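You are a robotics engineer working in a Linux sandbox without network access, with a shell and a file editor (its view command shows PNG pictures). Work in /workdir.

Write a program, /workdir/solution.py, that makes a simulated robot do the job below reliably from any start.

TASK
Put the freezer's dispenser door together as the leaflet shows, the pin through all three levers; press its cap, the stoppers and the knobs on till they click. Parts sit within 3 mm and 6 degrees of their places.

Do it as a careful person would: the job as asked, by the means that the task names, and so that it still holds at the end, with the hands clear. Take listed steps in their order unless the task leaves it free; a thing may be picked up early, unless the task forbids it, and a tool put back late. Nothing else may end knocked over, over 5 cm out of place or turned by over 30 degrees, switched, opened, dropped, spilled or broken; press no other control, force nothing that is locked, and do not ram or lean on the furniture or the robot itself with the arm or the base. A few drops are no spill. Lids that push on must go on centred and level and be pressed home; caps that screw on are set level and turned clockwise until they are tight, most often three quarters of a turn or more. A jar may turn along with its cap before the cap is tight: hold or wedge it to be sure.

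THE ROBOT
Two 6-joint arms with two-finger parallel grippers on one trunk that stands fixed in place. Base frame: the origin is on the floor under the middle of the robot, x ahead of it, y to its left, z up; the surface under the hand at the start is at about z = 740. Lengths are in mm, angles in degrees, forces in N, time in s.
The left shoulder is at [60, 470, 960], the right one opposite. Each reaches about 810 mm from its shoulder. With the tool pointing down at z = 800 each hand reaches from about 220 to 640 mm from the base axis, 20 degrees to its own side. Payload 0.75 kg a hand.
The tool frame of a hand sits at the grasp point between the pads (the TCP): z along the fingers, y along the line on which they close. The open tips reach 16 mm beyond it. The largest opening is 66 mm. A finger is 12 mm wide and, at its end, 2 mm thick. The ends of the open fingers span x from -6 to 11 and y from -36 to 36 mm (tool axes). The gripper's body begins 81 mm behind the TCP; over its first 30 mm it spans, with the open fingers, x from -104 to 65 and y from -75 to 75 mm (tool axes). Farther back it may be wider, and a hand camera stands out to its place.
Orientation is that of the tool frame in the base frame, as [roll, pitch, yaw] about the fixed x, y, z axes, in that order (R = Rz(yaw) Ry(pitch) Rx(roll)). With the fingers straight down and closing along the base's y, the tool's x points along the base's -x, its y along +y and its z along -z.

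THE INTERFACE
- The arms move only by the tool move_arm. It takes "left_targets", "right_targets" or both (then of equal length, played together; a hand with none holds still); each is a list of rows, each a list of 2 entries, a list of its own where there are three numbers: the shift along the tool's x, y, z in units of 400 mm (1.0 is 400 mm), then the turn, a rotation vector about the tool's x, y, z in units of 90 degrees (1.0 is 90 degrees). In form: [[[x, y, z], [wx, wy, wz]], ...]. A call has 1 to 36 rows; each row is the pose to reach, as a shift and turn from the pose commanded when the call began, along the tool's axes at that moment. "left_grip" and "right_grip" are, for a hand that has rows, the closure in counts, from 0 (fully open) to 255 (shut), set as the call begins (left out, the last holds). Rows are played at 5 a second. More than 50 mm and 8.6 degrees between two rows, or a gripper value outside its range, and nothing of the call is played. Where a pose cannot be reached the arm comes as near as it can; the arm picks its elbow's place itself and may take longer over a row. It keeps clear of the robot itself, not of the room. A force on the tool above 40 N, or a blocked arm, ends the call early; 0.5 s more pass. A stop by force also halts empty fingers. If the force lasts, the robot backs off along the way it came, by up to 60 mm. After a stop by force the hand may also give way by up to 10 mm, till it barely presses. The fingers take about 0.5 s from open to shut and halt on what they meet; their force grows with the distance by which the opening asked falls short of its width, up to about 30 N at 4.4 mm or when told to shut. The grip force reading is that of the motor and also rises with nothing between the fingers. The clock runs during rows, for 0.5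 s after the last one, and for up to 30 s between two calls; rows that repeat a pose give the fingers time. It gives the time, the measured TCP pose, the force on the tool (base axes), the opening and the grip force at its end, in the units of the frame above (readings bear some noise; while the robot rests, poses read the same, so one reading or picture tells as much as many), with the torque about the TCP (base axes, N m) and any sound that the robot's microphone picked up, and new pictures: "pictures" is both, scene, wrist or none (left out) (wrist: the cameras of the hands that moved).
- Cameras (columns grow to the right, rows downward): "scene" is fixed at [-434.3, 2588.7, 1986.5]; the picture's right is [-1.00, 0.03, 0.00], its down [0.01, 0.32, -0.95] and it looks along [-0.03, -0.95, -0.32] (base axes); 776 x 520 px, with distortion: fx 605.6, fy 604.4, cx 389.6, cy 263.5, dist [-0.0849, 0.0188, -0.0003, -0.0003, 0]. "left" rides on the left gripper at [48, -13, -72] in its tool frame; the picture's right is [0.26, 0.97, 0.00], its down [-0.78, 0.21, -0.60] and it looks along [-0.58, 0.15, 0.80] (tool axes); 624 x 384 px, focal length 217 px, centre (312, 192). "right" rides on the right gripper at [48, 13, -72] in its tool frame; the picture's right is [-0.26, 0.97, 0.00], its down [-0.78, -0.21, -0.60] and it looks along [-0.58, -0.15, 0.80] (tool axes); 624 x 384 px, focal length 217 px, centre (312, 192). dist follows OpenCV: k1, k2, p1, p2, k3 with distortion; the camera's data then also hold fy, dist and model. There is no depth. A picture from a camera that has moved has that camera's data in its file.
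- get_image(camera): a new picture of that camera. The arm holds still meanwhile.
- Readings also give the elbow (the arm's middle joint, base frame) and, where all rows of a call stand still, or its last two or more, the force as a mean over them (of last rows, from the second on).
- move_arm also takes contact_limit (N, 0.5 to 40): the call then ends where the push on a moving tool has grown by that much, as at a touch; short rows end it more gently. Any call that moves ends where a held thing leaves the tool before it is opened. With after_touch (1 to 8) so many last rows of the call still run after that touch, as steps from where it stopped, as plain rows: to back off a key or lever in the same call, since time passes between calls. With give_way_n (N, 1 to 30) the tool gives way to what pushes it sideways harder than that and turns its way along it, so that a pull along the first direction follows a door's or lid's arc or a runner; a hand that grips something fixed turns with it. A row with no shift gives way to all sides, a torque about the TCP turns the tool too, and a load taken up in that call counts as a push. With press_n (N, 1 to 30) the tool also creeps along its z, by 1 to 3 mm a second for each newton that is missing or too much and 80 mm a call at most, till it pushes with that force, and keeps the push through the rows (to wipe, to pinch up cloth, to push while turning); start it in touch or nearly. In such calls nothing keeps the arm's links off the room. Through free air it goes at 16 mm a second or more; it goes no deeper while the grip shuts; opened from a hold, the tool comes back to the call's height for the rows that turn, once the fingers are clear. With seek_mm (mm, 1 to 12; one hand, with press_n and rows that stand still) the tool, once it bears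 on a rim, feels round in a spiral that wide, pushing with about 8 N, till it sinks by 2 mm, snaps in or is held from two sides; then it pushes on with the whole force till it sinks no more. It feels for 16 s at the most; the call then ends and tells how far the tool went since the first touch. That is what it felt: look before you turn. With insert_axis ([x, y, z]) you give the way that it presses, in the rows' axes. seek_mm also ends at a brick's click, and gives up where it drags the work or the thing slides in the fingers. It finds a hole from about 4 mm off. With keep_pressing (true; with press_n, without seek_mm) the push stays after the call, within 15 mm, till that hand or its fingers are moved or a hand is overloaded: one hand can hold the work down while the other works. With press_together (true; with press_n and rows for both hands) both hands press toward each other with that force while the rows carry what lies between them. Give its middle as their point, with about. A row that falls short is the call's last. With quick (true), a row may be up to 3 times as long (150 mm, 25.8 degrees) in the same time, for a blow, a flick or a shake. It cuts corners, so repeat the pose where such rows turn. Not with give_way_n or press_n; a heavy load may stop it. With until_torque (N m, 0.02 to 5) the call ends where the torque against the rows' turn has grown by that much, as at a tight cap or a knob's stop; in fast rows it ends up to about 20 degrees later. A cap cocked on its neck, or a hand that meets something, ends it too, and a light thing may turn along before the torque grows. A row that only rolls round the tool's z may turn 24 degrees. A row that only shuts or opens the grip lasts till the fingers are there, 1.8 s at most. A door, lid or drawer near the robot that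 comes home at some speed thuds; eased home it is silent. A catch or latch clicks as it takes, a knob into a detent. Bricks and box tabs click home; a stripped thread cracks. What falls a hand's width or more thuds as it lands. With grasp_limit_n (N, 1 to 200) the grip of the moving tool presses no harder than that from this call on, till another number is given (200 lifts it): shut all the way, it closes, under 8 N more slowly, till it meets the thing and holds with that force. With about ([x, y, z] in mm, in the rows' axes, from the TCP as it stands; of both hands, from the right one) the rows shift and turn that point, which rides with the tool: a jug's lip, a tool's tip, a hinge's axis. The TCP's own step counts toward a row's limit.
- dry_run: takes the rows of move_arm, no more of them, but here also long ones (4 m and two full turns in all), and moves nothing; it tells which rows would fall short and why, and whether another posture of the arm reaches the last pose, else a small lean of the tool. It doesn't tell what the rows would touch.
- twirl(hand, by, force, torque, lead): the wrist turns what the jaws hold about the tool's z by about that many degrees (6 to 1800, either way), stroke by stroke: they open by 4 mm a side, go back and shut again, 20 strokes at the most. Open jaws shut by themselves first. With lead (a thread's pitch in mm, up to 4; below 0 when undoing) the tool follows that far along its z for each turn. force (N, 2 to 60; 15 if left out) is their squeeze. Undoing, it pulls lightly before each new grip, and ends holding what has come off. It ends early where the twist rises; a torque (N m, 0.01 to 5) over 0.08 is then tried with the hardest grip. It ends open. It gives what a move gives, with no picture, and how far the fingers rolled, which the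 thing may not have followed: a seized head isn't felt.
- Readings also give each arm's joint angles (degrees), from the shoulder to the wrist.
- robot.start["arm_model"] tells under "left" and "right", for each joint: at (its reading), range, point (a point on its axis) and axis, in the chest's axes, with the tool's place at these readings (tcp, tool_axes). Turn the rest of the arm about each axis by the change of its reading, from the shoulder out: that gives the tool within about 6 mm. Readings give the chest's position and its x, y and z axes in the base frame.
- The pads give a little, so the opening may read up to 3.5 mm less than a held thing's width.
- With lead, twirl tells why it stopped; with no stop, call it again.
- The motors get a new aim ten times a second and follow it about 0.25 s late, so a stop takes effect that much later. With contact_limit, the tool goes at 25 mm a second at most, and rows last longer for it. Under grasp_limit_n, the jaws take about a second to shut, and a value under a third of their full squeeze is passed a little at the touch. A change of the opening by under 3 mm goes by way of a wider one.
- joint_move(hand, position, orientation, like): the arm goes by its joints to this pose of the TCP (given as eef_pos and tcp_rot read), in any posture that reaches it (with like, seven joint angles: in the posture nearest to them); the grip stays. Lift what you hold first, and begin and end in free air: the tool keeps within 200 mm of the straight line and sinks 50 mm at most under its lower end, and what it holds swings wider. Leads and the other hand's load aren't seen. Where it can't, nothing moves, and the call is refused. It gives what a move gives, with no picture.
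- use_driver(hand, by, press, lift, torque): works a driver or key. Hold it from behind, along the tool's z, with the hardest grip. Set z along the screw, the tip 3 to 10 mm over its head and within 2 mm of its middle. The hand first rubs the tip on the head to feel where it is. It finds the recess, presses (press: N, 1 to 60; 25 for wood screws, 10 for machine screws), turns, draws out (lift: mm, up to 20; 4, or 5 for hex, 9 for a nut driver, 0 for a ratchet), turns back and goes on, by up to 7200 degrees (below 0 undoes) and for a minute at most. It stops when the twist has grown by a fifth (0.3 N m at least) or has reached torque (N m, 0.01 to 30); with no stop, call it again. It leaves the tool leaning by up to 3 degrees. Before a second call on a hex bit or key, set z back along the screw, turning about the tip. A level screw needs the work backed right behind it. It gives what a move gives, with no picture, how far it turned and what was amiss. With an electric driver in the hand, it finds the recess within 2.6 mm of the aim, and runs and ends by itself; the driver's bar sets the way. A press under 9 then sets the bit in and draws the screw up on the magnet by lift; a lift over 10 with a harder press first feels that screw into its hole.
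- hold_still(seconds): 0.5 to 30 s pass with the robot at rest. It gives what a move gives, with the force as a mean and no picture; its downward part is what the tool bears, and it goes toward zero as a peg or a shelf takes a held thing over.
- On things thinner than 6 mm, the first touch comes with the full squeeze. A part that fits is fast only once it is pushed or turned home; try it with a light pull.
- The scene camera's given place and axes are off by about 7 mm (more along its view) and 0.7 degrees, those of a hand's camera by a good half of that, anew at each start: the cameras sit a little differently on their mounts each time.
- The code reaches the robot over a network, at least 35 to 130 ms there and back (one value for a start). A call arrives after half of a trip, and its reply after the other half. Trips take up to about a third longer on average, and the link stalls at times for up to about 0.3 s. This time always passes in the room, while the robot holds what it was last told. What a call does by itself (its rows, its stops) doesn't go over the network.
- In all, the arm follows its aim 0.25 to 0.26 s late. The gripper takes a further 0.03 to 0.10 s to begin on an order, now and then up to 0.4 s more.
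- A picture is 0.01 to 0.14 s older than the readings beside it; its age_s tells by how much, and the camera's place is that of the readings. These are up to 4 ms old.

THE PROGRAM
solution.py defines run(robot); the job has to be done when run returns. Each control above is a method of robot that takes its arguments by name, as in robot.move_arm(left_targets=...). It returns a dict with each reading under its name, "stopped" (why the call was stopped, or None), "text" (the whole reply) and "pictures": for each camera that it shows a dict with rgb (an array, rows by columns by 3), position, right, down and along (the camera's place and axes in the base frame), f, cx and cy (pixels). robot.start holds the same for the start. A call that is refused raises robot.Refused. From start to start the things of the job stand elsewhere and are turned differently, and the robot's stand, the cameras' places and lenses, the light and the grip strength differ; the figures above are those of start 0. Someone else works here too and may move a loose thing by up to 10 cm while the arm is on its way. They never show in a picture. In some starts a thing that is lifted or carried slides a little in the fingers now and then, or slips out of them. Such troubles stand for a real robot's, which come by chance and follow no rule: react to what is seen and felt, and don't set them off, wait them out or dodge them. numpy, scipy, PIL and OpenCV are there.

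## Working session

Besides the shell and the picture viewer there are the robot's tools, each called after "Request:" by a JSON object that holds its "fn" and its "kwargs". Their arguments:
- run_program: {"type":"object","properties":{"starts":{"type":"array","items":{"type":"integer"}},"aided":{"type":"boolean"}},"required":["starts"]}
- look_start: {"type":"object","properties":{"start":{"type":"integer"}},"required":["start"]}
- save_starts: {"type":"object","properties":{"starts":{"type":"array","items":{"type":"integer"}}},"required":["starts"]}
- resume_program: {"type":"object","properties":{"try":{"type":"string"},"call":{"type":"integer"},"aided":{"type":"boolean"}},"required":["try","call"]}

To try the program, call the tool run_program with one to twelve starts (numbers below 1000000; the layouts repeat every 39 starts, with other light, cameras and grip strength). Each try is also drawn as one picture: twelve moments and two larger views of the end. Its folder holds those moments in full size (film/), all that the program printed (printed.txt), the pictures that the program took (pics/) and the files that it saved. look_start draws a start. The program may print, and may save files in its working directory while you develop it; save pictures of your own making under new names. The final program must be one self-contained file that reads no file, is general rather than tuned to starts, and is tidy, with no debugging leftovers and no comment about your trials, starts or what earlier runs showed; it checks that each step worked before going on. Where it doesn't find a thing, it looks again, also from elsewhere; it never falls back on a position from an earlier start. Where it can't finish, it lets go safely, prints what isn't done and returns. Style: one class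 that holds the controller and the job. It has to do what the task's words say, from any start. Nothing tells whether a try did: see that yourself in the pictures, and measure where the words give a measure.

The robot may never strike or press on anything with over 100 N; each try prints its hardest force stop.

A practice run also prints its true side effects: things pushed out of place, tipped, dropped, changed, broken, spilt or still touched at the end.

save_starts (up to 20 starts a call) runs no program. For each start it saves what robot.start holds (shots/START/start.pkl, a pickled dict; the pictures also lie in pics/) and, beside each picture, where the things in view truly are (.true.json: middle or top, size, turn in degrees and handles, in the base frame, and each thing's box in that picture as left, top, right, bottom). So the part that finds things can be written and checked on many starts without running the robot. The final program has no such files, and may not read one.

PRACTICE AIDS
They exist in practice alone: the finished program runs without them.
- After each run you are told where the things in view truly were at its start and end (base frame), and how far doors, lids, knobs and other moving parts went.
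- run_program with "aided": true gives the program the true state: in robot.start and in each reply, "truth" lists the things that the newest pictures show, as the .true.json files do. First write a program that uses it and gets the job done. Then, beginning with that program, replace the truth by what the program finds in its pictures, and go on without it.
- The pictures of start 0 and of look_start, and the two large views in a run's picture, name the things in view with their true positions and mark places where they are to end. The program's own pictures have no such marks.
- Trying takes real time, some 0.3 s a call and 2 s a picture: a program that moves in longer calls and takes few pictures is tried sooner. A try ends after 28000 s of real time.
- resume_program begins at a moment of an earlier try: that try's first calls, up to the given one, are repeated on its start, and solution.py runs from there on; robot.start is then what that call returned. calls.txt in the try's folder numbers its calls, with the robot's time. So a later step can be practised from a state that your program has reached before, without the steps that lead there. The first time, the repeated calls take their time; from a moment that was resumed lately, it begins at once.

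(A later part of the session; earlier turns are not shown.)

```bash
cd /workdir && cat src/a_geo.py src/b_shape.py src/c_parts.py
```

```text
import itertools
from types import SimpleNamespace as Record

import cv2
import numpy as np
from scipy.spatial import ConvexHull
from scipy.spatial.transform import Rotation

# Lengths are in mm, angles in degrees, poses are 4 x 4 matrices.
HANDS = ("left", "right")
SIDE = {"left": 1, "right": -1}
TABLE = 740.0
EYE = X, Y, Z = np.eye(3)


# ---------------------------------------------------------------- poses

def norm(v):
    return np.linalg.norm(v, axis=-1)


def unit(v):
    return np.asarray(v, float) / (norm(v)[..., None] + 1e-12)


def pose(place=(0, 0, 0), turn=(0, 0, 0)):
    """The pose with this place and this rotation vector."""
    T = np.eye(4)
    T[:3, :3] = cv2.Rodrigues(np.radians(np.asarray(turn, float)))[0]
    T[:3, 3] = place
    return T


def spin(turn):
    return pose(turn=turn)


def step(six):
    return pose(six[:3], six[3:])


def offset(T):
    """The six numbers that step() turns into this pose."""
    return np.r_[T[:3, 3], Rotation.from_matrix(T[:3, :3]).as_rotvec(degrees=True)]


def inv(T):
    back = np.eye(4)
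    back[:3, :3] = T[:3, :3].T
    back[:3, 3] = -T[:3, 3] @ T[:3, :3]
    return back


def apply(T, points):
    return np.asarray(points, float) @ T[:3, :3].T + T[:3, 3]


def between(a, b):
    """The angle between two directions."""
    return np.degrees(np.arccos(np.clip(unit(a) @ unit(b), -1, 1)))


def swing(a, b):
    """The smallest rotation that takes direction a to direction b."""
    return spin(unit(np.cross(a, b)) * between(a, b))


def bearing(v):
    return np.degrees(np.arctan2(v[1], v[0]))


def leaning(place, heading, tilt):
    """A tool that points down, leaning toward the heading, with its camera underneath."""
    return pose(place, Z * heading) @ spin(Y * (180 - tilt))


def spread_about(T, deviations):
    """The covariance of a step() of a thing that is so uncertain in the frame T, which is given in its own."""
    R = T[:3, :3]
    root = np.block([[R, np.radians(np.cross(T[:3, 3], R.T).T)], [np.zeros((3, 3)), R]]) * deviations
    return root @ root.T


def read_pose(reply, hand):
    T = pose(reply[hand + "_eef_pos"])
    T[:3, :3] = Rotation.from_euler("xyz", reply[hand + "_tcp_rot"], degrees=True).as_matrix()
    return T


def camera_pose(picture):
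    axes = np.transpose([picture["right"], picture["down"], picture["along"]])
    return pose(picture["position"], Rotation.from_matrix(axes).as_rotvec(degrees=True))


# ---------------------------------------------------------------- the arm

UPPER_ARM, FOREARM, HAND = (59.55, 0, 300.0), 300.0, 199.7
JOINT_RANGE = np.array([(-170, 170), (-95, 68), (17, 165), (-165, 165), (6, 121), (-168, 168)], float)


def shoulder(hand):
    return np.array([60.0, 470.0 * SIDE[hand], 960.0])


def joint_frames(hand, q):
    """The frames of the six joints and, last, of the tool."""
    links = (shoulder(hand), (0, 0, 0), UPPER_ARM, Z * FOREARM, (0, 0, 0), (0, 0, 0))
    frames = [np.eye(4)]
    for link, axis, angle in zip(links, (Z, Y, Y, Z, Y, Z), q):
        frames.append(frames[-1] @ pose(link, axis * angle))
    return frames[1:] + [frames[-1] @ pose(Z * HAND)]


def forward(hand, q):
    return joint_frames(hand, q)[-1]


def jacobian(hand, q):
    """Shift (mm) and turn (radians) of the tool for a radian of each joint, in base axes."""
    *joints, tool = joint_frames(hand, q)
    axes = np.array([T[:3, k] for T, k in zip(joints, (2, 1, 1, 2, 1, 2))])
    return np.vstack([np.cross(axes, [tool[:3, 3] - T[:3, 3] for T in joints]).T, axes.T])


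def inverse(hand, T):
    """Joint angles for a tool pose, or for many; out of reach they are those of the stretched arm."""
    wrist = T[..., :3, 3] - T[..., :3, 2] * HAND - shoulder(hand)
    upper, crank, span = norm(UPPER_ARM), np.arctan2(UPPER_ARM[0], UPPER_ARM[2]), norm(wrist)
    bend, lift = np.arccos(np.clip([(span**2 - upper**2 - FOREARM**2) / (2 * upper * FOREARM),
                                    (span**2 + upper**2 - FOREARM**2) / (2 * upper * span)], -1, 1))
    waist, slope = np.arctan2(wrist[..., 1], wrist[..., 0]), np.arccos(wrist[..., 2] / span) - lift
    forearm = Rotation.from_euler("ZY", np.stack([waist, slope + bend], -1).reshape(-1, 2))
    M = forearm.inv().as_matrix().reshape(*span.shape, 3, 3) @ T[..., :3, :3]
    return np.degrees(np.stack([waist, slope - crank, bend + crank, np.arctan2(M[..., 1, 2], M[..., 0, 2]),
                                np.arccos(M[..., 2, 2].clip(-1, 1)), np.arctan2(M[..., 2, 1], -M[..., 2, 0])], -1))


def joint_margin(q):
    return np.minimum(q - JOINT_RANGE[:, 0], JOINT_RANGE[:, 1] - q).min(-1)


def raised(q, angle):
    """The posture with the shoulder lifted by the angle and the hand pitched back by as much."""
    lifted = q + np.array([0, -1, 0, 0, np.cos(np.radians(q[3])), 0]) * angle
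    return lifted.clip(np.minimum(JOINT_RANGE[:, 0], q), np.maximum(JOINT_RANGE[:, 1], q))


def joint_line(hand, a, b, pace):
    """Postures from a (left out) to b, with the tool's steps about pace mm long at the most."""
    turn = np.abs(b - a)
    length = norm(forward(hand, b)[:3, 3] - forward(hand, a)[:3, 3]) + 1.5 * turn[3:].sum()
    count = int(np.ceil(max(length / pace, turn.max() * 5 / pace)))
    return [a + (b - a) * (k + 1) / count for k in range(count)]


def lag_terms(q, ways):
    """A joint rests off its aim by a weighted sum of these: sag, and friction against its way; both grow with the reach."""
    upper, fore = np.radians([q[1], q[1] + q[2]])
    reach = (3 * (UPPER_ARM[0] * np.cos(upper) + UPPER_ARM[2] * np.sin(upper)) + 2 * FOREARM * np.sin(fore)) / 1000
    return np.column_stack([np.ones(6), np.full(6, reach), -ways, -ways * reach])


# ---------------------------------------------------------------- shapes

MANTLE, RIM = -2, 2


def new_shape():
    """A shape is a set of edge samples, for finding it in pictures, and of solids (boxes and rods)."""
    return Record(edges=np.zeros((0, 14)), boxes=[], rods=[])


def add_edge(shape, points, tangent, normal, arc=0.7, fillet=0, crease=False, dark=False, weight=1):
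    """An edge shows where the sight line grazes it within arc (a cosine) of its normal; a crease shows from in
    front too. A dark edge is darker inside than outside. An arc of MANTLE marks points on a turned body's axis,
    one of RIM a hole's rim."""
    columns = [np.broadcast_to(v, (len(points), 3)) for v in (points, tangent, normal)]
    columns += [np.broadcast_to(v, len(points)) for v in (arc, fillet, crease, dark, weight)]
    shape.edges = np.vstack([shape.edges, np.column_stack(columns)])


def spaced(a, b, gap):
    count = max(2, int(norm(np.subtract(b, a)) / gap))
    return a + np.outer((np.arange(count) + 0.5) / count, np.subtract(b, a))


def add_line(shape, a, b, normal, gap=3, **kind):
    add_edge(shape, spaced(a, b, gap), unit(np.subtract(b, a)), unit(normal), **kind)


def add_ring(shape, centre, axis, radius, slope, span=(0, 360), **kind):
    """A round edge; slope is its normal as (outward, along the axis)."""
    count = int(np.clip(3 * radius, 12, 36) * (span[1] - span[0]) / 360)
    angles = np.radians(span[0] + (span[1] - span[0]) * (np.arange(count) + 0.5) / count)
    out = np.outer(np.cos(angles), EYE[axis - 2]) + np.outer(np.sin(angles), EYE[axis - 1])
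    add_edge(shape, centre + out * radius, np.cross(EYE[axis], out), unit(out * slope[0] + EYE[axis] * slope[1]), **kind)


def add_lathe(shape, profile, centre=(0, 0, 0), axis=2, gap=1.5):
    """A turned body; the profile lists (radius, height) from the bottom's rim to the top's."""
    corners = np.array([(0, profile[0][1]), *profile, (0, profile[-1][1])], float)
    ways = unit(np.diff(corners, axis=0))
    normals, along = ways[:, ::-1] * (1, -1), EYE[axis]
    for k in range(1, len(corners) - 1):
        (r0, h0), (r1, h1) = corners[k], corners[k + 1]
        if h1 - h0 > 2.5:
            r, h = spaced(corners[k], corners[k + 1], gap).T
            for sign in (1, -1):
                add_edge(shape, centre + np.outer(h, along), sign * along, along * (r0 - r1) / (h1 - h0), MANTLE, r)
        if h1 > h0:
            shape.rods.append((np.array(centre, float), axis, min(r0, r1), h0 - 0.36, h1 + 0.36))
        if normals[k - 1] @ ways[k] < -0.02:
            slope = unit(normals[k - 1] + normals[k])
            arc = slope @ normals[k]
            add_ring(shape, centre + along * h0, axis, r0, slope, arc=arc, crease=arc < 0.8, weight=min(1, r0 / 7))


def add_box(shape, a, b, without=(), fillet=0, gap=3, **kind):
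    """A box between two corners; without names the faces, as (axis, sign), whose edges are left out."""
    low, high = np.minimum(a, b).astype(float), np.maximum(a, b).astype(float)
    shape.boxes.append((low, high, fillet))
    for k, u, v in itertools.product(range(3), (-1, 1), (-1, 1)):
        i, j = (k + 1) % 3, (k + 2) % 3
        if (i, u) not in without and (j, v) not in without:
            normal = EYE[i] * u + EYE[j] * v
            start = np.where(normal > 0, high - fillet, low + fillet)
            add_line(shape, start, np.where(EYE[k] > 0, high - fillet, start), normal, gap, fillet=fillet, **kind)


def outline(shape, eye):
    """Where the edges are as seen from the eye, their outward normals, which of them show and which are dark."""
    points, tangent, normal = shape.edges[:, :3], shape.edges[:, 3:6], shape.edges[:, 6:9]
    arc, radius, crease, dark = shape.edges[:, 9:13].T
    sight = eye - points
    across = sight - tangent * (sight * tangent).sum(1)[:, None]
    distance, across = norm(across) + 1e-9, unit(across)
    mantle, plain = arc == MANTLE, np.abs(arc) <= 1
    out = np.cross(tangent, across)
    out[plain] *= np.sign((out * normal).sum(1))[plain, None]
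    back = np.clip((radius - mantle * (normal * sight).sum(1)) / distance, -1, 1)[:, None]
    out = out * np.sqrt(1 - back**2) + across * back
    grazed = mantle | ((out * normal).sum(1) > arc)
    faced = (crease > 0) & ~grazed & ((across * normal).sum(1) > 0)
    out[faced & plain] = normal[faced & plain]
    return points + out * radius[:, None], out, grazed | faced, dark * (grazed | ~plain)


def hides(shape, eye, points, shrink):
    """Which of the points lie behind the shape's solids."""
    rays = points - eye
    rays[np.abs(rays) < 1e-6] = 1e-6
    hidden = np.zeros(len(points), bool)
    for low, high, fillet in shape.boxes:
        inset = shrink + 0.35 * fillet
        a, b = (low + inset - eye) / rays, (high - inset - eye) / rays
        hidden |= np.minimum(a, b).max(1).clip(0) < np.maximum(a, b).min(1).clip(max=1)
    for centre, axis, radius, h0, h1 in shape.rods:
        origin, flat = eye - centre, 1 - EYE[axis]
        square, dot = rays**2 @ flat, rays @ (origin * flat)
        root = np.sqrt(np.maximum(dot**2 - square * (origin**2 @ flat - (radius - shrink)**2), 0))
        a, b = (h0 + shrink - origin[axis]) / rays[:, axis], (h1 - shrink - origin[axis]) / rays[:, axis]
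        hidden |= (np.maximum((-dot - root) / square, np.minimum(a, b)).clip(0)
                   < np.minimum((-dot + root) / square, np.maximum(a, b)).clip(max=1))
    return hidden


def clearance(shape, points):
    """The distance of each point from the shape's solids; below 0 inside."""
    gaps = [np.abs(points - (low + high) / 2) - (high - low) / 2 for low, high, _ in shape.boxes]
    for centre, axis, radius, h0, h1 in shape.rods:
        local = points - centre
        gaps.append(np.column_stack([norm(local * (1 - EYE[axis])) - radius,
                                     np.abs(local[:, axis] - (h0 + h1) / 2) - (h1 - h0) / 2]))
    return np.min([norm(gap.clip(0)) + gap.max(1).clip(max=0) for gap in gaps], axis=0)


# ---------------------------------------------------------------- the things

DOOR_TOP = 846.0
BORES = (55, 0, -55)
HINGE = np.array([-34.0, 0, 12])
EARS = ((-78.3, -66.5), (-43.5, -11.5), (11.5, 43.5), (66.5, 78.3))
PAD = np.array([3.4, 0, 8])
WIDE = 66.0
NUMBERS = itertools.count()


def door_shape():
    """The door in its jig; the origin is the middle bore's mouth and the ears are toward -x."""
    door = new_shape()
    add_box(door, (-46, -100, -68), (26, 100, -1.2), [(0, 1), (2, 1)], 1.5, dark=True)
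    add_box(door, (25, -121.6, -98.2), (35.1, 121.6, 0), fillet=3, dark=True)
    add_box(door, (-64.3, -149.6, -106), (59.3, 149.6, -100.7), gap=4, weight=0.5)
    door.rods += [(np.array([0, y, -50.0]), 0, 42, 35, 44) for y in (-55, 55)]
    for x, y, radius in [(0, y, 13.35) for y in BORES] + [(7.9, y, 5.35) for y in (84, -84)]:
        add_ring(door, (x, y, -1), 2, radius, (-1, 1), arc=RIM, crease=True, dark=True, weight=2)
        add_ring(door, (x, y, 0), 2, radius + 1, (-0.38, 0.92), arc=0.92, dark=-1, weight=2)
    for low, high in EARS:
        door.rods.append((HINGE, 1, 11, low, high))
        door.boxes.append((HINGE + (-11.5, low, -18), HINGE + (11.5, high, 0), 1))
        for y, side in ((low, -1), (high, 1)):
            add_edge(door, spaced(HINGE + Y * (low + 1), HINGE + Y * (high - 1), 2.3), Y * side, 0, MANTLE, 11.5)
            add_ring(door, HINGE + Y * (y - side), 1, 10.5, (1, side), (-90, 90), fillet=1, crease=True)
            add_ring(door, HINGE + Y * y, 1, 5.7, (-1, side), crease=True, weight=0.5)
            for x in (-1, 1):
                top = HINGE + (10.5 * x, y - side, 0)
                add_line(door, top - Z * 11, top, (x, side, 0), 2.5, fillet=1, crease=True)
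    for side in (-1, 1):
        add_line(door, (-44, 98.5 * side, -1.5), (25, 98.5 * side, -1.5), (0, side, 1), fillet=1.5, dark=True)
        add_box(door, (-54.8, 101 * side, -100.7), (21.6, 109.8 * side, -47.5), [(2, -1)], crease=True)
        add_box(door, (-54.8, 78 * side, -100.7), (-47.1, 101 * side, -47.5), [(2, -1), (1, side)], crease=True)
    return door


def turned_shape(*profile, gap=1.5):
    shape = new_shape()
    add_lathe(shape, profile, gap=gap)
    return shape


def lever_shape():
    """The origin lies under the hub's axis and the fork points along x."""
    lever = new_shape()
    add_lathe(lever, [(6, 24), (6, 75), (4, 75), (4, 89), (3, 90)], centre=(8, 0, 0))
    add_box(lever, (0, -11, 0), (18, 11, 24), [(0, -1)], 0.5, 2.4, crease=True)
    add_box(lever, (18, -11, 0), (29, 11, 8), [(0, -1), (0, 1)], 0.3, 2, crease=True)
    add_line(lever, (29, -5.6, 8), (29, 5.6, 8), (1, 0, 1), 2, crease=True)
    lever.rods.append((Z * 12, 1, 12, -11, 11))
    for side in (-1, 1):
        add_edge(lever, spaced((0, -11, 12), (0, 11, 12), 2), Y * side, 0, MANTLE, 12)
        add_ring(lever, (0, 10.5 * side, 12), 1, 11.5, (1, side), (180, 360), fillet=0.5, crease=True)
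        add_ring(lever, (0, 11 * side, 12), 1, 6, (-1, side), crease=True)
        add_box(lever, (29, 5.6 * side, 0), (40, 11 * side, 8), [(0, -1), (0, 1)], 0.3, 1.5, crease=True)
        for z, up in ((8, 1), (0, -1)):
            add_line(lever, (40, 5.6 * side, z), (44, 7.5 * side, z), (0.4, -side, up), 1.4, crease=True)
            add_line(lever, (40, 11 * side, z), (44, 9 * side, z), (0.4, side, up), 1.4, crease=True)
    return lever


def block_shape(*corners):
    shape = new_shape()
    for low, high in zip(corners[::2], corners[1::2]):
        add_box(shape, low, high)
    return shape


def finger_shape(opening):
    """The edges of both fingers' blades, in the tool's frame."""
    shape = new_shape()
    for side in (-1, 1):
        far, near, heel, far_root, near_root, heel_root = (np.array([
            (-1.5, 0, 16), (8.3, 0, 16), (8.3, 1.7, 16), (-20.8, 5.3, -38), (17.5, 2.4, -28.2), (15.5, 17.3, -19.4)])
            + Y * opening / 2) * (1, side, 1)
        inner, back, front, outer = -Y * side, unit((-1, 0, 0.3)), unit((1, 0, 0.21)), unit((0, side, 0.44))
        for a, b, one, other in ((far, far_root, inner, back), (near, near_root, inner, front), (far, near, inner, Z),
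                                 (heel, heel_root, front, outer), (near, heel, front, Z)):
            add_line(shape, a, b, one + other, 1.4, arc=unit(one + other) @ one, dark=True)
    return shape


def finger_hulls(mount, opening):
    """Corner points whose convex hulls enclose the fingers, in the camera's frame."""
    blade = [(-1.8, 0, 16), (-1.8, 2, 16), (8.4, 0, 16), (8.4, 2, 16),
             (-22, 5.5, -43), (-22, 28.5, -43), (20.6, 3, -43), (20.6, 28.5, -43)]
    root = [(x, y, z) for y in (3, 29) for x, z in ((-22, -43), (-30, -56), (-30, -68), (18, -64), (26, -61),
                                                    (29.3, -53), (26, -45), (18, -42))]
    return [apply(inv(mount), (hull + Y * opening / 2) * (1, side, 1)) for side in (-1, 1) for hull in (blade, root)]


def hand_cloud(mount, opening):
    """Points all over the gripper, its camera and the wrist."""
    points = [cloud(GRIPPER, 13), apply(mount, cloud(block_shape((-9, -10.5, -16), (9, 10.5, 1))))]
    tip = np.array([(-3, 0, 16), (-3, 2, 16), (8.4, 2, 16), (8.4, 0, 16)])
    knuckle = np.array([(-33, 7, -53), (-33, 29, -53), (23, 29, -53), (23, 3, -53)])
    finger = [tip + share * (knuckle - tip) for share in np.linspace(0, 1, 10)]
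    finger += [[(28, y, -47), (18, y, -68), (-26, y, -68)] for y in (3, 16, 29)]
    return np.vstack(points + [(np.vstack(finger) + Y * opening / 2) * (1, side, 1) for side in (-1, 1)])


def cloud(shape, gap=10):
    """Points all over the shape's solids."""
    points = []
    for low, high, _ in shape.boxes:
        grid = np.array(list(itertools.product(*(np.linspace(a, b, int((b - a) / gap) + 2) for a, b in zip(low, high)))))
        points += list(grid[((grid == low) | (grid == high)).any(1)])
    for centre, axis, radius, h0, h1 in shape.rods:
        points += [centre + EYE[axis] * h + radius * (EYE[axis - 2] * np.cos(a) + EYE[axis - 1] * np.sin(a))
                   for h in np.linspace(h0, h1, int((h1 - h0) / gap) + 2) for a in np.arange(8) * np.pi / 4]
    return np.array(points)


def new_thing(shape, T, kind=None, colour=None):
    """Something on the table; seat is its place on the door once it is there."""
    points = cloud(shape, 50)
    return Record(number=next(NUMBERS), shape=shape, pose=T, kind=kind, colour=colour, seat=None,
                  middle=(points.min(0) + points.max(0)) / 2, half=np.ptp(points, axis=0) / 2)


def room(points, allowance, things):
    """The least distance, with each point's allowance, of the points from the table and the things; 25 at most."""
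    allowance = np.broadcast_to(allowance, len(points))
    least = min(25, (points[:, 2] + allowance).min() - TABLE)
    low, high = points.min(0), points.max(0)
    for thing in things:
        middle = apply(thing.pose, thing.middle)
        if norm(middle - middle.clip(low, high)) - norm(thing.half) + allowance.min() < least:
            local = apply(inv(thing.pose), points)
            near = (np.abs(local - thing.middle) - thing.half).max(1) + allowance < least
            if near.any():
                least = min(least, (clearance(thing.shape, local[near]) + allowance[near]).min())
    return least


def layer(shape, inner, outer):
    """Some points spread between two distances from the shape's surface; below 0 is inside."""
    corners = cloud(shape, 50)
    points = np.random.default_rng(0).uniform(corners.min(0) - outer, corners.max(0) + outer, (6000, 3))
    distances = clearance(shape, points)
    return points[(distances > inner) & (distances < outer)][:70]


def resting(shape, *turns):
    """The poses, over the origin, in which a shape rests on a level top when it is turned in one of these ways."""
    points = cloud(shape)
    middle = (points.min(0) + points.max(0)) / 2
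    return [pose(-apply(T, middle) * (1, 1, 0) - Z * (apply(T, points)[:, 2].min() + 0.36)) @ T for T in map(spin, turns)]


def all_round(rests, turns, gap):
    """The resting poses with every heading that makes a difference."""
    return np.array([spin(Z * yaw) @ T for T in rests for yaw in range(0, 1 if turns > 1 and T[2, 2] > 0.9 else 360, gap)])


def new_kind(shape, lying, width, grips, travel, force, way=-Z, axis=0, tilts=range(0, 71, 10), leans=(0,), short=0, hands=HANDS,
             clicks=False):
    """A kind of part; lying lists the turns in which it can lie. It is gripped where it is width thick, on an upright line at x = axis; a grip is a height and how
    near to the fingertips it lies. One of these hands pushes it by travel along way, after it first meets its place, with
    this force at the most, and lets go of it so much short of its seat. The nose goes first, the crown last."""
    headings = np.array([spin(Z * angle) for angle in range(0, 360, 8)])
    grasps, holds, costs = [], [], []
    for grip, tilt, lean, heading in itertools.product(grips, tilts, leans, headings if axis else [np.eye(4)]):
        centre, tool = pose((axis, 0, grip[0])) @ heading, spin(Y * (180 - tilt)) @ pose((-PAD[0], 0, grip[1] - 16))
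        grasps.append(centre @ spin(X * lean) @ tool)
        holds.append(centre @ tool)
        costs.append(((tilt - tilts[1]) / 22)**2 + abs(lean) / 2.5 + 4 * grips.index(grip))
    points = cloud(shape)
    nose, crown = (points[np.isclose(points @ way, end(points @ way))].mean(0) for end in (np.max, np.min))
    return Record(shape=shape, cloud=points, width=width, travel=travel, force=force, way=way, short=short, hands=hands,
                  clicks=clicks, costs=np.array(costs), grasps=np.array(grasps), holds=np.array(holds),
                  rests=resting(shape, 0 * Z, *lying), turns=headings[:1] if axis else headings, nose=nose, crown=pose(crown) @ swing(Z, -way))


def open_width(kind, T):
    """How wide to open round a standing part with the tool at T."""
    return kind.width + 12 + 10 * abs(T[2, 1])


def tightness(gap):
    return (max(0, 12 - gap) / 3)**2 if gap > 1 else np.inf


LEANS = (0, -15, 15, -28, 28)
DOOR = door_shape()
GRIPPER = block_shape((-24, -75, -108), (21, 75, -79), (21, -20, -112), (32, 20, -78),
                      (-106, -23, -140), (-25, 23, -94), (-33, -36, -225), (33, 36, -108))
WHOLE_HAND = block_shape((-33, -75, -225), (62, 75, -45), (-106, -23, -140), (-33, 23, -94), (-20, -30, -45), (20, 30, 10))
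PRESSES = np.array([spin(Z * turn) @ spin(Y * (180 - tilt)) @ pose((-8 if tilt else -PAD[0], 0, -16))
                    for turn in range(0, 360, 15) for tilt in range(0, 61, 12)])
LEAFLET = block_shape((0, -210, 0), (30, 210, 297))
LEAFLET_FOOT = block_shape((0, -210, 0), (195, 210, 2))
HOLDER = block_shape((-17.5, -42.6, 0), (17.5, 42.6, 25), (-11, -65, 0), (11, 65, 4))
CRADLE = block_shape((-16, -59.5, 0), (16, 59.5, 3), (-12, -84, 0), (12, 84, 2.5),
                     (-10, -54, 0), (10, -46, 26), (-10, 46, 0), (10, 54, 26))
VALVE = new_kind(turned_shape((11.5, 0), (13, 1.5), (13, 61), (5, 61), (5, 74), (12, 74), (12, 87.3), (11.3, 88), gap=2.5),
                 [Y * 90], 24, [(82, 8)], 62, 12)
STOPPER = new_kind(turned_shape((3.7, 0), (5, 1.3), (5, 30), (9, 30), (9, 46.8), (7.8, 48)),
                   [Y * 82], 18, [(42, 8), (44.5, 4)], 30, 28, leans=LEANS, clicks=True)
LEVER = new_kind(lever_shape(), [X * 90, X * -90, Y * -101, Y * 111], 12, [(42, 8), (64, 8)], 56, 6, way=X, axis=8, short=1.8)
PIN = new_kind(turned_shape((1.5, 0), (4, 6), (4, 172), (10, 172), (10, 195), (9, 196), gap=3),
               [Y * 88], 8, [(125, 10), (125, 4)], 104, 20, tilts=(80, 70, 60, 50), short=68, hands=("right",))
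CAP = new_kind(turned_shape((9.3, 0), (10, 0.7), (10, 23.2), (9.2, 24)),
               [Y * 90], 20, [(15, 8), (20, 4)], 15, 24, leans=LEANS, hands=("left",), clicks=True)
KNOB = new_kind(turned_shape((10.5, 0), (11.3, 1), (11.3, 15), (12.5, 30), (11.5, 38.6), (6.6, 42)),
                [Y * 87.6], 25, [(30, 8), (33, 4)], 15, 28, leans=LEANS, clicks=True)
PIN.rests.append(pose((-109, 0, 22), Y * 90))           # on the cradle


def leaflet_steps():
    """The leaflet's steps, each with its part's place on the door and, if it sits on another part, that one's step."""
    def new_step(name, kind, colour, seat, base=None):
        return Record(name=name, kind=kind, colour=colour, seat=seat, base=base, part=None, clicked=False, done=False)

    places = list(zip(("left", "middle", "right"), BORES))
    valves = [new_step(where + " valve", VALVE, "white" if y else "blue", pose((0, y, -62))) for where, y in places]
    stoppers = [new_step(side + " stopper", STOPPER, "red", pose((8, 84 * SIDE[side], -30))) for side in HANDS]
    levers = [new_step(where + " lever", LEVER, "steel", pose((HINGE[0], y, 0))) for where, y in places]
    pin = new_step("pin", PIN, "steel", pose(HINGE + Y * 93.5, X * 90))
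    cap = new_step("cap", CAP, "green", pose(HINGE + Y * 78.5, X * -90), pin)
    knobs = [new_step(colour + " knob", KNOB, colour, lever.seat @ pose((8, 0, 75)), lever)
             for colour, lever in zip(("cream", "pink", "brown"), levers)]
    return valves + stoppers + levers + [pin, cap] + knobs
```

```bash
cd /workdir && cat src/d_see.py && cat src/e_move.py
```

```text
# ---------------------------------------------------------------- pictures

def new_view(picture, camera, fingers=()):
    """A picture made ready for edge fitting, with the camera's pose and the hulls of the fingers, in its frame."""
    image = cv2.GaussianBlur(picture["rgb"].astype(np.float32), (0, 0), 0.7)
    view = Record(image=image, camera=camera, f=picture["f"], centre=np.array([picture["cx"], picture["cy"]]) - 0.5,
                  fingers=[ConvexHull(hull).equations for hull in fingers], field=None)
    mask = np.zeros(image.shape[:2], np.uint8)
    for hull in fingers:
        corners = project(view, np.maximum(hull, (-np.inf, -np.inf, 2)))
        cv2.fillConvexPoly(mask, cv2.convexHull(corners.round().astype(np.int32)), 1)
    view.mask = cv2.dilate(mask, np.ones((7, 7), np.uint8)) > 0
    return view


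def project(view, points):
    """The pixels of points given in the camera's frame."""
    return points[..., :2] / np.maximum(points[..., 2:], 1e-3) * view.f + view.centre


def uncovered(view, points):
    """Which of the points, given in the camera's frame, are in the picture and not behind the fingers."""
    column, row = project(view, points).clip(-1, 9999).round().astype(int).T
    height, width = view.mask.shape
    inside = (column > 2) & (column < width - 3) & (row > 2) & (row < height - 3) & (points[:, 2] > 15)
    masked = view.mask[row * inside, column * inside]
    close = np.flatnonzero(masked & (points[:, 2] < 100))
    masked[close] = False
    for planes in view.fingers:
        slopes = points[close] @ planes[:, :3].T + 1e-9
        crossings = -planes[:, 3] / slopes
        masked[close] |= np.where(slopes < 0, crossings, 0).max(1) < np.where(slopes > 0, crossings, 1).min(1).clip(max=1)
    return inside & ~masked


def sample(view, pixels):
    return cv2.remap(view.image, pixels.astype(np.float32), None, cv2.INTER_CUBIC, borderMode=cv2.BORDER_REPLICATE)


def behind(things, eye, points):
    """Which of the points are hidden from the eye by one of the things."""
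    hidden, rays = np.zeros(len(points), bool), unit(points - eye)
    for thing in things:
        near = np.flatnonzero(norm(np.cross(rays, apply(thing.pose, thing.middle) - eye)) < norm(thing.half))
        if len(near):
            back = inv(thing.pose)
            hidden[near] |= hides(thing.shape, apply(back, eye), apply(back, points[near]), -0.5)
    return hidden


def visible(view, shape, T, others=()):
    """The shape's edge samples that show in the view, with how their pixels move under a step() of the shape."""
    seen = inv(view.camera) @ T
    eye = inv(seen)[:3, 3]
    points, out, shows, dark = outline(shape, eye)
    local = apply(seen, points)
    index = np.flatnonzero(shows & uncovered(view, local))
    index = index[~hides(shape, eye, points[index], 0.35)]
    index = index[~behind(others, view.camera[:3, 3], apply(T, points[index]))]
    local, points = local[index], points[index]
    depth = local[:, 2, None, None]
    shift = view.f / depth * (seen[:2, :3] - local[:, :2, None] / depth * seen[2, :3])
    tangent = np.einsum("nij,nj->ni", shift, shape.edges[index, 3:6])
    normal = unit(tangent)[:, ::-1] * (1, -1)
    normal[np.einsum("ni,nij,nj->n", normal, shift, out[index]) < 0] *= -1
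    return Record(index=index, pixel=project(view, local), normal=normal, dark=dark[index],
                  weight=shape.edges[index, 13] * np.minimum(1, norm(tangent)),
                  motion=np.concatenate([shift, np.radians(np.cross(points[:, None], shift))], axis=2))


def edge_strength(across, along, image):
    """Near 1 for a clear edge of the direction asked for, near 0 for none."""
    contrast = np.maximum(norm(across) - 1.5 * norm(along) - 1, 0) / (0.5 * image.mean(-1) + 25)
    return contrast / (contrast + 0.12)


def match_edges(view, edges, sigma):
    """For each edge sample, how far along its normal the picture's edge lies and how sure that is."""
    reach = int(2.5 * sigma + 1)
    steps = np.arange(-reach - 0.5, reach + 0.6, 0.5)
    pixels = edges.pixel[:, None] + steps[:, None] * edges.normal[:, None]
    dx, dy = ((sample(view, pixels + way) - sample(view, pixels - way)) / 2 for way in np.eye(2))
    nx, ny = edges.normal.T[..., None, None]
    across = dx * nx + dy * ny
    strength = edge_strength(across, dy * nx - dx * ny, sample(view, pixels)) * (across.sum(2) * edges.dark[:, None] >= 0)
    size = norm(across)
    before, here, after = size[:, :-2], size[:, 1:-1], size[:, 2:]
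    miss = steps[1:-1] + (0.25 * (before - after) / np.minimum(before - 2 * here + after, -1e-6)).clip(-0.5, 0.5)
    weight = strength[:, 1:-1] * (here >= before) * (here > after) * np.exp(-miss**2 / (2 * sigma**2))
    total = weight.sum(1)
    return (weight * miss).sum(1) / (total + 1e-9), total / (total + 0.25)


def refine(views, shape, T, guess, prior, others=(), sigmas=(2.5, 2, 1.5, 1.2, 1, 0.8, 0.7, 0.7)):
    """Moves the pose T until the shape's edges lie on those of the views; prior is what is known about the guess."""
    for sigma in sigmas:
        information, pull, found, total = np.zeros((6, 6)), np.zeros(6), 0.0, 0.0
        for view in views:
            edges = visible(view, shape, T, others)
            if len(edges.index):
                miss, sure = match_edges(view, edges, sigma)
                rows = np.einsum("ni,nij->nj", edges.normal, edges.motion)
                weight = sure * edges.weight / 2
                information += rows.T @ (rows * weight[:, None])
                pull += rows.T @ (weight * miss)
                found, total = found + sure @ edges.weight, total + edges.weight.sum()
        T = T @ step(np.linalg.solve(information + prior, pull + prior @ offset(inv(T) @ guess)))
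    moved = offset(inv(guess) @ T)
    return Record(pose=T, information=information, score=found / (total + 5), seen=total, surprise=moved @ prior @ moved)


def edge_field(view):
    """Blurred edge strength for sixteen directions of the step from dark to light, for rough searches."""
    if view.field is None:
        view.field = np.zeros((16, *view.mask.shape), np.uint8)
        dy, dx = np.gradient(view.image, axis=(0, 1))
        for k, angle in enumerate(np.radians(np.arange(8) * 22.5)):
            cos, sin = float(np.cos(angle)), float(np.sin(angle))
            across = dx * cos + dy * sin
            strength, rising = 255 * edge_strength(across, dy * cos - dx * sin, view.image), across.sum(2) > 0
            for layer, sided in ((k, rising), (k + 8, ~rising)):
                view.field[layer] = cv2.GaussianBlur(cv2.dilate(strength * sided, np.ones((3, 3))), (0, 0), 1.5)
    return view.field


def locate(views, shape, guess, spread, others=(), tries=4):
    """The pose near the guess (spread: covariance, or six deviations) in which the shape best fits the views."""
    covariance = np.diag(np.square(spread, dtype=float)) if np.ndim(spread) == 1 else spread
    prior, root = np.linalg.inv(covariance), np.linalg.cholesky(covariance)
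    random, starts = np.random.default_rng(0), []

    def merit(about, steps):
        total, weights = np.zeros(len(steps)), 1e-9
        for view in views:
            edges = visible(view, shape, about, others)
            some = slice(None, None, len(edges.index) // 160 + 1)
            field = edge_field(view)
            column, row = (edges.pixel[some, :, None] + edges.motion[some] @ steps.T).round().astype(int).swapaxes(0, 1)
            at = row.clip(0, field.shape[1] - 1), column.clip(0, field.shape[2] - 1)
            way = np.round(bearing(edges.normal[some].T) / 22.5).astype(int)[:, None]
            values = np.maximum(field[(way % 16, *at)], field[((way + 8) % 16, *at)] * (edges.dark[some, None] == 0))
            total, weights = total + edges.weight[some] @ values / 255, weights + edges.weight[some].sum()
        return total / weights

    if tries:
        steps = 1.3 * random.standard_normal((4000, 6)) @ root.T
        for share in (0.4, 0.2, 0.1):
            best = steps[np.argsort(-merit(guess, steps))[:60]]
            steps = np.vstack([best, best.repeat(30, 0) + share * random.standard_normal((1800, 6)) @ root.T])
        steps = steps[np.argsort(-merit(guess, steps))]
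        while len(steps) and len(starts) < tries:
            starts.append(guess @ step(steps[0]))
            steps = steps[norm(np.linalg.solve(root, (steps - steps[0]).T).T) > 1]
    fits = [refine(views, shape, T, guess, prior, others) for T in [guess] + starts]
    return max(fits, key=lambda fit: fit.score - 0.003 * fit.surprise)


# ---------------------------------------------------------------- colours and the map of the table

TINTS = dict(table=(0, 0, 0), white=(0.2, -0.14, 0.3), steel=(0.15, -0.09, -0.3), black=(0.16, -0.1, -1.3),
             blue=(-0.3, 0.4, -0.45), green=(-0.38, -0.47, -0.35), red=(1.15, -0.22, -0.4), cream=(0.25, -0.31, 0.3),
             pink=(0.63, 0.03, 0), brown=(0.54, -0.28, -0.67))
AKIN = dict(white=dict(steel=0.5), steel=dict(white=0.8, black=0.8), black=dict(steel=0.5), red=dict(white=0.3))
CELL = 4
GRID = np.moveaxis(np.mgrid[100:1040:CELL, -880:880:CELL, TABLE + CELL:TABLE + 2 * CELL:CELL], 0, -1)[:, :, 0]


def tint(rgb):
    """Red over green, blue over green and brightness, as logarithms; TINTS gives them less those of the table."""
    return np.log(rgb + 8) @ np.array([(1, 0, 1 / 3), (-1, -1, 1 / 3), (0, 1, 1 / 3)], np.float32)


def pixels_of(view, points, others=()):
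    """Which of the points show in the view, and their rows and columns."""
    local = apply(inv(view.camera), points)
    index = np.flatnonzero(uncovered(view, local) & (norm(local) < 750))
    index = index[~behind(others, view.camera[:3, 3], points[index])]
    return index, tuple(project(view, local[index]).round().astype(int).T[::-1])


def label_views(views):
    """Names the colour of each pixel in one camera's views; the commonest one before the robot is the table's."""
    before = GRID[45:135:3, 120:-120:3].reshape(-1, 3)
    tints = np.vstack([tint(view.image[pixels_of(view, before)[1]]) for view in views])
    alike = norm(tints[::len(tints) // 200 + 1, None, :2] - tints[:, :2]) < 0.03
    table = np.median(tints[alike[alike.sum(1).argmax()]], 0)
    for view in views:
        tints = tint(view.image) - table
        view.labels = np.argmin([norm((tints - known) * (1, 1, 0.15)) for known in TINTS.values()], 0).astype(np.uint8)
        bare, light = (view.labels == 0).astype(np.float32), tints[..., 2]
        around = cv2.blur(light * bare, (41, 41)) / (cv2.blur(bare, (41, 41)) + 1e-6)
        view.labels[(bare > 0) & (light < around - 0.2)] = list(TINTS).index("steel")


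def votes(views, points, others=()):
    """For each point, the share of the views that show each colour there; near views count more."""
    flat = points.reshape(-1, 3)
    tally = np.zeros((len(flat), len(TINTS)), np.float32)
    for view in views:
        index, pixels = pixels_of(view, flat, others)
        tally[index, view.labels[pixels]] += np.minimum(1.5, 300 / norm(flat[index] - view.camera[:3, 3]))**2
    return (tally / (tally.sum(1, keepdims=True) + 0.1)).reshape(*points.shape[:-1], -1)


def liking(colour):
    """How much each colour of a pixel speaks for a thing of this colour being there."""
    return np.array([{"table": -1, colour: 1, **AKIN.get(colour, {})}.get(name, 0) for name in TINTS], np.float32)


def pattern(volume, cells, poses, points):
    """The mean of the volume's values over the points, for each of the poses shifted to each of the grid's cells."""
    volume = np.atleast_3d(volume)
    strides = np.array([volume.shape[1] * volume.shape[2], volume.shape[2], 1])
    shifts = [((apply(T, points) / CELL).round().astype(int) - (0, 0, 1)).clip((-999, -999, 0), (999, 999, strides[1] - 1))
              for T in poses]
    return np.array([volume.take((cells @ strides[:2])[:, None] + shift @ strides, mode="clip").mean(1) for shift in shifts])


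def patch(*corners):
    """Points all over level rectangles, each given by two corners."""
    return np.array([(x, y, 0) for low, high in zip(corners[::2], corners[1::2])
                     for x in range(low[0], high[0] + 1, 8) for y in range(low[1], high[1] + 1, 12)])


def on_table(cell, T):
    """The pose T, which is given from the table's top, shifted to a cell of the grid."""
    return pose((*GRID[tuple(cell)][:2], TABLE)) @ T


def grown(mask, radius):
    return cv2.dilate(np.uint8(mask), cv2.getStructuringElement(cv2.MORPH_ELLIPSE, (2 * radius // CELL + 1,) * 2)) > 0


def shrunk(mask, radius):
    return ~grown(~mask, radius)


def blobs(mask):
    """The cells of each connected part of the mask, the largest first."""
    count, labels = cv2.connectedComponents(mask.astype(np.uint8))
    return sorted((np.argwhere(labels == k) for k in range(1, count)), key=len, reverse=True)


def block_over(cells, height):
    """The smallest block that stands over these cells of the grid."""
    middle, size, angle = cv2.minAreaRect(GRID[tuple(cells.T)][:, :2].astype(np.float32))
    half = np.array(size) / 2 + CELL / 2
    return new_thing(block_shape((*-half, 0), (*half, height)), pose((*middle, TABLE), Z * angle))


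def covered(things, margin):
    """Which cells of the grid lie within the margin of the things."""
    points, mask = GRID.reshape(-1, 3), np.zeros(GRID.shape[:2], bool)
    for thing in things:
        local = apply(inv(thing.pose), points)
        near = np.flatnonzero((np.abs(local - thing.middle) - thing.half).max(1) < margin)
        mask.flat[near] |= clearance(thing.shape, local[near]) < margin
    return mask


# ---------------------------------------------------------------- the controller and the job

STIFFNESS = np.array([86, 280, 225, 40, 76, 15.0])      # N m per radian
LAG = np.array([(0, 0, 0.33, 0), (-0.1, 1.15, 0.26, 0.47), (0.5, 0, 0.42, 0), (0, 0, 0, 0), (0.1, 0, 0, 0), (0, 0, 0, 0)])
LAG_DOUBT = np.array([(0.1, 0, 0.1, 0), (0.5, 0.5, 0.15, 0.15), (0.4, 0, 0.15, 0)] + [(0.15, 0, 0, 0)] * 3)
DEAD_BAND = np.array([0.04, 0.04, 0.06, 0, 0, 0])
DOUBT = np.r_[np.tile([0.35, 0.4, 0.4, 2, 1.5, 4, 0.7, 0.7, 0.7, 0.3, 0.3, 0.3], 2), 12, 12, 0.3, 0.05, 0.05, 4]
SURVEY = ((230, 5, 0), (250, 35, 0), (360, 55, 0), (380, 20, 0), (540, 18, 10), (470, 42, 0), (600, 42, 15))
AWAY, HOVER = 45, 16                                    # how far the hand draws back; the gap before a seat
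DETOUR = 9                                              # the cost of setting a part down on its way
SLACK = np.diag(np.square([0.3, 0.3, 0.3, 0.08, 0.08, 0.08]))


class DoorAssembly:
    def __init__(self, robot):
        self.robot = robot
        self.things, self.sightings, self.views = [], [], []
        self.steps = leaflet_steps()
        self.door, self.door_guess, self.clicks = None, None, 0
        self.errors, self.covariance = np.zeros(len(DOUBT)), np.diag(DOUBT**2)
        self.left, self.right = self.arms = [self.new_arm(hand) for hand in HANDS]
        self.take_reading(robot.start)

    # ------------------------------------------------------------ moving

    def new_arm(self, hand):
        """An arm's state; mount is the camera's pose on the hand and hold that of the held part."""
        start, first = self.robot.start, 12 * HANDS.index(hand)
        mount = inv(read_pose(start, hand)) @ camera_pose(start["pictures"][hand])
        return Record(hand=hand, mount=mount, aim=read_pose(start, hand), slack=np.eye(4),
                      lag=LAG.copy(), lag_spread=LAG_DOUBT[:, :, None]**2 * np.eye(4), offsets=slice(first, first + 6),
                      tweak=slice(first + 6, first + 12), held=None, hold=None, braces=False, clouds={})

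    def take_reading(self, reply):
        self.reply = reply
        for arm in self.arms:
            arm.q = inverse(arm.hand, read_pose(reply, arm.hand))
            arm.opening = reply[arm.hand + "_grip_width"]

    def tool(self, arm, q=None):
        """Where the tool truly is when the joints read q."""
        q = arm.q if q is None else q
        return arm.slack @ forward(arm.hand, q + self.errors[arm.offsets]) @ step(self.errors[arm.tweak])

    def posture(self, arm, T):
        """What the joints read when the tool truly is at T."""
        return inverse(arm.hand, inv(arm.slack) @ T @ inv(step(self.errors[arm.tweak]))) - self.errors[arm.offsets]

    def wake(self, arm):
        """Commands the pose that the arm has, so that the pose which later rows start from is known."""
        place, turn, angles = (self.reply[arm.hand + key] for key in ("_eef_pos", "_tcp_rot", "_joint angles"))
        arm.aim = read_pose(self.reply, arm.hand)
        self.take_reading(self.robot.joint_move(hand=arm.hand, position=place, orientation=turn, like=angles))

    def play(self, arm, aims, **options):
        """Sends the tool through these poses, in rows and calls that the robot takes; False if it was stopped."""
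        poses = [arm.aim]
        for T in aims:
            last, change = poses[-1], offset(inv(poses[-1]) @ T)
            count = int(max(norm(change[:3]) / 45, norm(change[3:]) / 8)) + 1
            poses += [last @ step(change * (k + 1) / count) for k in range(count)]
        for first in range(1, len(poses), 36):
            batch = poses[first:first + 36]
            rows = [(offset(inv(arm.aim) @ T).reshape(2, 3) / [[400], [90]]).tolist() for T in batch]
            self.take_reading(self.robot.move_arm(**{arm.hand + "_targets": rows}, **options))
            self.clicks += any(line.startswith("heard") and ("snap" in line or "click" in line)
                               for line in self.reply["text"].split("\n"))
            short = self.reply["stopped"] or "out of reach" in self.reply["text"]
            arm.aim = read_pose(self.reply, arm.hand) if short else batch[-1]
            self.check_grips()
            if short:
                return False
        return True

    def check_grips(self):
        for arm in self.arms:
            if arm.held and arm.opening < 0.4 * arm.held.kind.width:
                self.things.remove(arm.held)
                arm.held = None
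                raise RuntimeError("the part slipped out of the fingers")

    def drive(self, arm, postures, force=None, learn=False, **options):
        """Runs the joints through these postures. The aims make up for their sag and friction and, with a force
        (N, base axes), lead them by as much as it takes for the tool to push with it."""
        reached, ways, stops = arm.q, np.zeros(6), []
        for q in postures:
            moves = np.abs(q - reached) > DEAD_BAND
            reached, ways = np.where(moves, q, reached), np.where(moves, np.sign(q - reached), ways)
            stops = (stops or [(arm.q, ways)]) + [(reached, ways)]
        bend = 0 if force is None else np.degrees(jacobian(arm.hand, arm.q)[:3].T @ force / 1000 / STIFFNESS)
        aims = [forward(arm.hand, q + bend - (arm.lag * lag_terms(q, ways)).sum(1)) for q, ways in stops]
        arm.lag_spread[:, 0, 0] += LAG_DOUBT[:, 0]**2 * min(0.4, 0.004 + np.abs(reached - arm.q).max() / 100)
        done = self.play(arm, aims + aims[-1:], **options)
        if done and learn:
            self.learn_lag(arm, lag_terms(reached, ways), arm.q - reached, ways != 0)
        return done

    def learn_lag(self, arm, terms, misses, moved):
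        """A Kalman filter's update of each moved joint's sag and friction."""
        for k in np.flatnonzero(moved):
            shared = arm.lag_spread[k] @ terms[k]
            gain = shared / (shared @ terms[k] + (0.14 if k == 1 else 0.24)**2)
            arm.lag[k] += gain * misses[k].clip(-0.8, 0.8)
            arm.lag_spread[k] -= np.outer(gain, shared)

    def line(self, arm, T, pace):
        """The postures on the straight way to T, pace mm apart."""
        start = self.tool(arm)
        change = offset(inv(start) @ T)
        count = int(max(norm(change[:3]) / pace, norm(change[3:]) / 5)) + 1
        return [self.posture(arm, start @ step(change * (k + 1) / count)) for k in range(count)]

    def move(self, arm, T, within=np.inf, point=PAD, way=np.zeros(3)):
        """Moves straight to T, and corrects until the point (in the tool's frame) is within so many mm; along the way,
        if one is given, it may be three times as far off."""
        for attempt in range(8):
            if not self.drive(arm, self.line(arm, T, 10), learn=True):
                raise RuntimeError("the arm was held up")
            miss = apply(self.tool(arm), point) - apply(T, point)
            if norm(miss - way * (miss @ way) * 2 / 3) < within + 0.08 * attempt:
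                return

    def set_opening(self, arm, opening):
        if abs(opening - arm.opening) > 1:
            self.play(arm, [arm.aim], **{arm.hand + "_grip": int(np.clip(255 - opening * 255 / WIDE, 0, 255))})

    def obstacles(self, arm, skip=None):
        """What the arm has to keep clear of. An idle hand makes room, a busy one doesn't."""
        other = self.other(arm)
        hands = [new_thing(WHOLE_HAND, self.tool(other))] if other.held or other.braces else []
        return [thing for thing in self.things if thing not in (skip, arm.held)] + hands

    def gap(self, arm, T, opening, skip=None):
        """How much room the hand has at T, up to 25 mm; the fingertips count as 4 mm farther off."""
        key = round(opening)
        if key not in arm.clouds:
            points = hand_cloud(arm.mount, key)
            arm.clouds[key] = points, np.interp(points[:, 2], (-30, 10), (0, 4))
        points, allowance = arm.clouds[key]
        return room(apply(T, points), allowance, self.obstacles(arm, skip))

    def way_gap(self, arm, q):
        """The room of the whole arm, with what it holds, in this posture."""
        T, frames = self.tool(arm, q), joint_frames(arm.hand, q)
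        others = self.obstacles(arm)
        gaps = [self.gap(arm, T, arm.opening), room(spaced(frames[2][:3, 3], frames[3][:3, 3], 30), -40, others)]
        if arm.held:
            gaps.append(room(apply(T @ arm.hold, arm.held.kind.cloud), 0, others))
        return min(gaps)

    def exits(self, arm, q):
        """Ways from this posture up into the open, each a cost and a list of postures."""
        backed = self.posture(arm, self.tool(arm, q) @ pose(-Z * AWAY))
        ways = [(angle, [q, raised(q, angle)]) for angle in (0, 5, 10, 16, 24, 34)]
        if joint_margin(backed) > 0 and np.abs(backed - q).max() < 40:
            ways += [(angle + 7, [q, backed, raised(backed, angle)]) for angle in (0, 8, 16, 28)]
        return ways

    def travel(self, arm, T):
        """Takes the tool to T through free air, rising over what is in the way; False if there is no way. The room
        that the arm needs grows from either end of the way."""
        arm.slack = np.eye(4)
        start, goal = arm.q, self.posture(arm, T)
        ends = [(forward(arm.hand, q)[:3, 3], self.way_gap(arm, q)) for q in (start, goal)]

        def postures(corners, pace):
            return [q for a, b in zip(corners, corners[1:]) for q in joint_line(arm.hand, a, b, pace)]

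        def clear(corners, share):
            for q in postures(corners, 14):
                place = forward(arm.hand, q)[:3, 3]
                needed = min(share * min(22, 0.8 * gap + norm(place - end) / 12) for end, gap in ends)
                if self.way_gap(arm, q) < min(needed, *(gap - 1 if gap < 4 else np.inf for _, gap in ends)):
                    return False
            return True

        for share in (1, 0.7, 0.4):
            outs, ins = ([way for way in self.exits(arm, q) if clear(way[1], share)] for q in (start, goal))
            for (_, out), (_, back) in sorted(itertools.product(outs, ins), key=lambda pair: pair[0][0] + pair[1][0]):
                if clear([out[-1], back[-1]], share):
                    if not self.drive(arm, postures(out + back[::-1], 35) or [goal]):
                        raise RuntimeError("the arm was stopped on its way")
                    return True
        return False

    def park(self, arm):
        """Takes the hand up and out to its own side."""
        rest = leaning(shoulder(arm.hand) + (270, -30 * SIDE[arm.hand], 60), 0, 10)
        if norm(self.tool(arm)[:3, 3] - rest[:3, 3]) > 40 and not (arm.held or arm.braces):
            self.travel(arm, rest)

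    def other(self, arm):
        return self.left if arm is self.right else self.right

    # ------------------------------------------------------------ looking and calibrating

    def look(self, arm):
        return self.view_of(arm, self.robot.get_image(camera=arm.hand)["pictures"][arm.hand], arm.q, arm.opening)

    def view_of(self, arm, picture, q, opening):
        view = new_view(picture, self.tool(arm, q) @ arm.mount, finger_hulls(arm.mount, opening))
        view.arm, view.picture, view.q, view.opening = arm, picture, q, opening
        return view

    def fit_mount(self, arm):
        """Measures the camera's place on the hand by the open fingers, seen before several backgrounds."""
        views = [new_view(view.picture, arm.mount) for view in self.views if view.arm is arm][:4]
        fit = locate(views, finger_shape(arm.opening), np.eye(4), [3.5] * 3 + [0.4] * 3, tries=16)
        arm.mount, arm.clouds = inv(fit.pose) @ arm.mount, {}
        self.views = [self.view_of(view.arm, view.picture, view.q, view.opening) for view in self.views]
        self.note('mount', fit.score, arm.mount[:3, 3])

    def blockers(self, but):
        """What may hide a thing from the camera."""
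        for arm in self.arms:
            if arm.held:
                arm.held.pose = self.tool(arm) @ arm.hold
        return [thing for thing in self.things if thing is not but]

    def door_error(self, arm, q, seen):
        """By how much the arm's model misplaces a door that its camera saw so, and how that grows with the errors."""
        frames = joint_frames(arm.hand, q + self.errors[arm.offsets])
        frames = inv(self.door.pose) @ np.array(frames[:6] + [frames[6] @ step(self.errors[arm.tweak])] * 3)
        axes = frames[range(9), :3, (2, 1, 1, 2, 1, 2, 0, 1, 2)]
        twists = np.hstack([np.radians(np.cross(frames[:, :3, 3], axes)), axes]).T
        slopes = np.zeros((6, len(DOUBT)))
        slopes[:, arm.offsets], slopes[:, -6:] = twists[:, :6], -np.eye(6)
        slopes[:, arm.tweak] = np.hstack([np.vstack([axes[6:].T, np.zeros((3, 3))]), twists[:, 6:]])
        return offset(frames[-1] @ arm.mount @ seen), slopes

    def calibrate(self):
        """Fits the arms' joint offsets and the door's pose to all sightings of the door."""
        for _ in range(3):
            information, pull = np.diag(DOUBT**-2), -self.errors / DOUBT**2
            for sighting in self.sightings:
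                error, slopes = self.door_error(sighting.arm, sighting.q, sighting.seen)
                weight = sighting.weight / (1 + sighting.misfit / 12)
                information, pull = information + slopes.T @ weight @ slopes, pull - slopes.T @ weight @ error
            self.covariance = np.linalg.inv(information)
            self.errors += self.covariance @ pull
            self.door.pose = self.door_guess @ step(self.errors[-6:])
            for sighting in self.sightings:
                sighting.error = self.door_error(sighting.arm, sighting.q, sighting.seen)[0]
                sighting.misfit = sighting.error @ sighting.weight @ sighting.error
        for thing in self.things:
            if thing.seat is not None:
                thing.pose = self.door.pose @ thing.seat

    def sight_door(self, view):
        """Finds the door in the view and corrects the arm by it; False if it doesn't show well enough."""
        arm = view.arm
        arm.slack = np.eye(4)
        view.camera = self.tool(arm, view.q) @ arm.mount
        slopes = self.door_error(arm, view.q, inv(view.camera) @ self.door.pose)[1]
        spread = slopes @ self.covariance @ slopes.T + 9 * SLACK
        fit = locate([view], DOOR, self.door.pose, spread, self.blockers(self.door), 8 if spread.trace() > 12 else 2)
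        if fit.score < 0.36 or fit.seen < 100 or fit.surprise > 40:
            return False
        noise = 4 * np.linalg.inv(fit.information + 1e-3 * np.eye(6))
        sighting = Record(arm=arm, q=view.q, seen=inv(view.camera) @ fit.pose, misfit=0,
                          weight=np.linalg.inv(noise + SLACK))
        self.sightings.append(sighting)
        self.calibrate()
        arm.slack = self.door.pose @ step(-SLACK @ sighting.weight @ sighting.error) @ inv(self.door.pose)
        view.camera = self.tool(arm, view.q) @ arm.mount
        return True

    def face(self, arm, target, distance, turn=0, tilt=25):
        """Points the camera at the target from this distance, about so turned from the shoulder's direction and so
        tilted; False if there is no room."""
        ahead = bearing(target - shoulder(arm.hand)) + turn
        spot = apply(arm.mount, unit((0, -0.42, 1)) * distance)
        choices = sorted(itertools.product(range(-90, 91, 15), range(0, 81, 8)),
                         key=lambda choice: choice[0]**2 + 4 * (choice[1] - tilt)**2)
        for heading, lean in choices:
            T = leaning(target, ahead + heading, lean) @ pose(-spot)
            if joint_margin(self.posture(arm, T)) > 5 and self.gap(arm, T, arm.opening) > 22 and self.travel(arm, T):
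                return True
        return False
```

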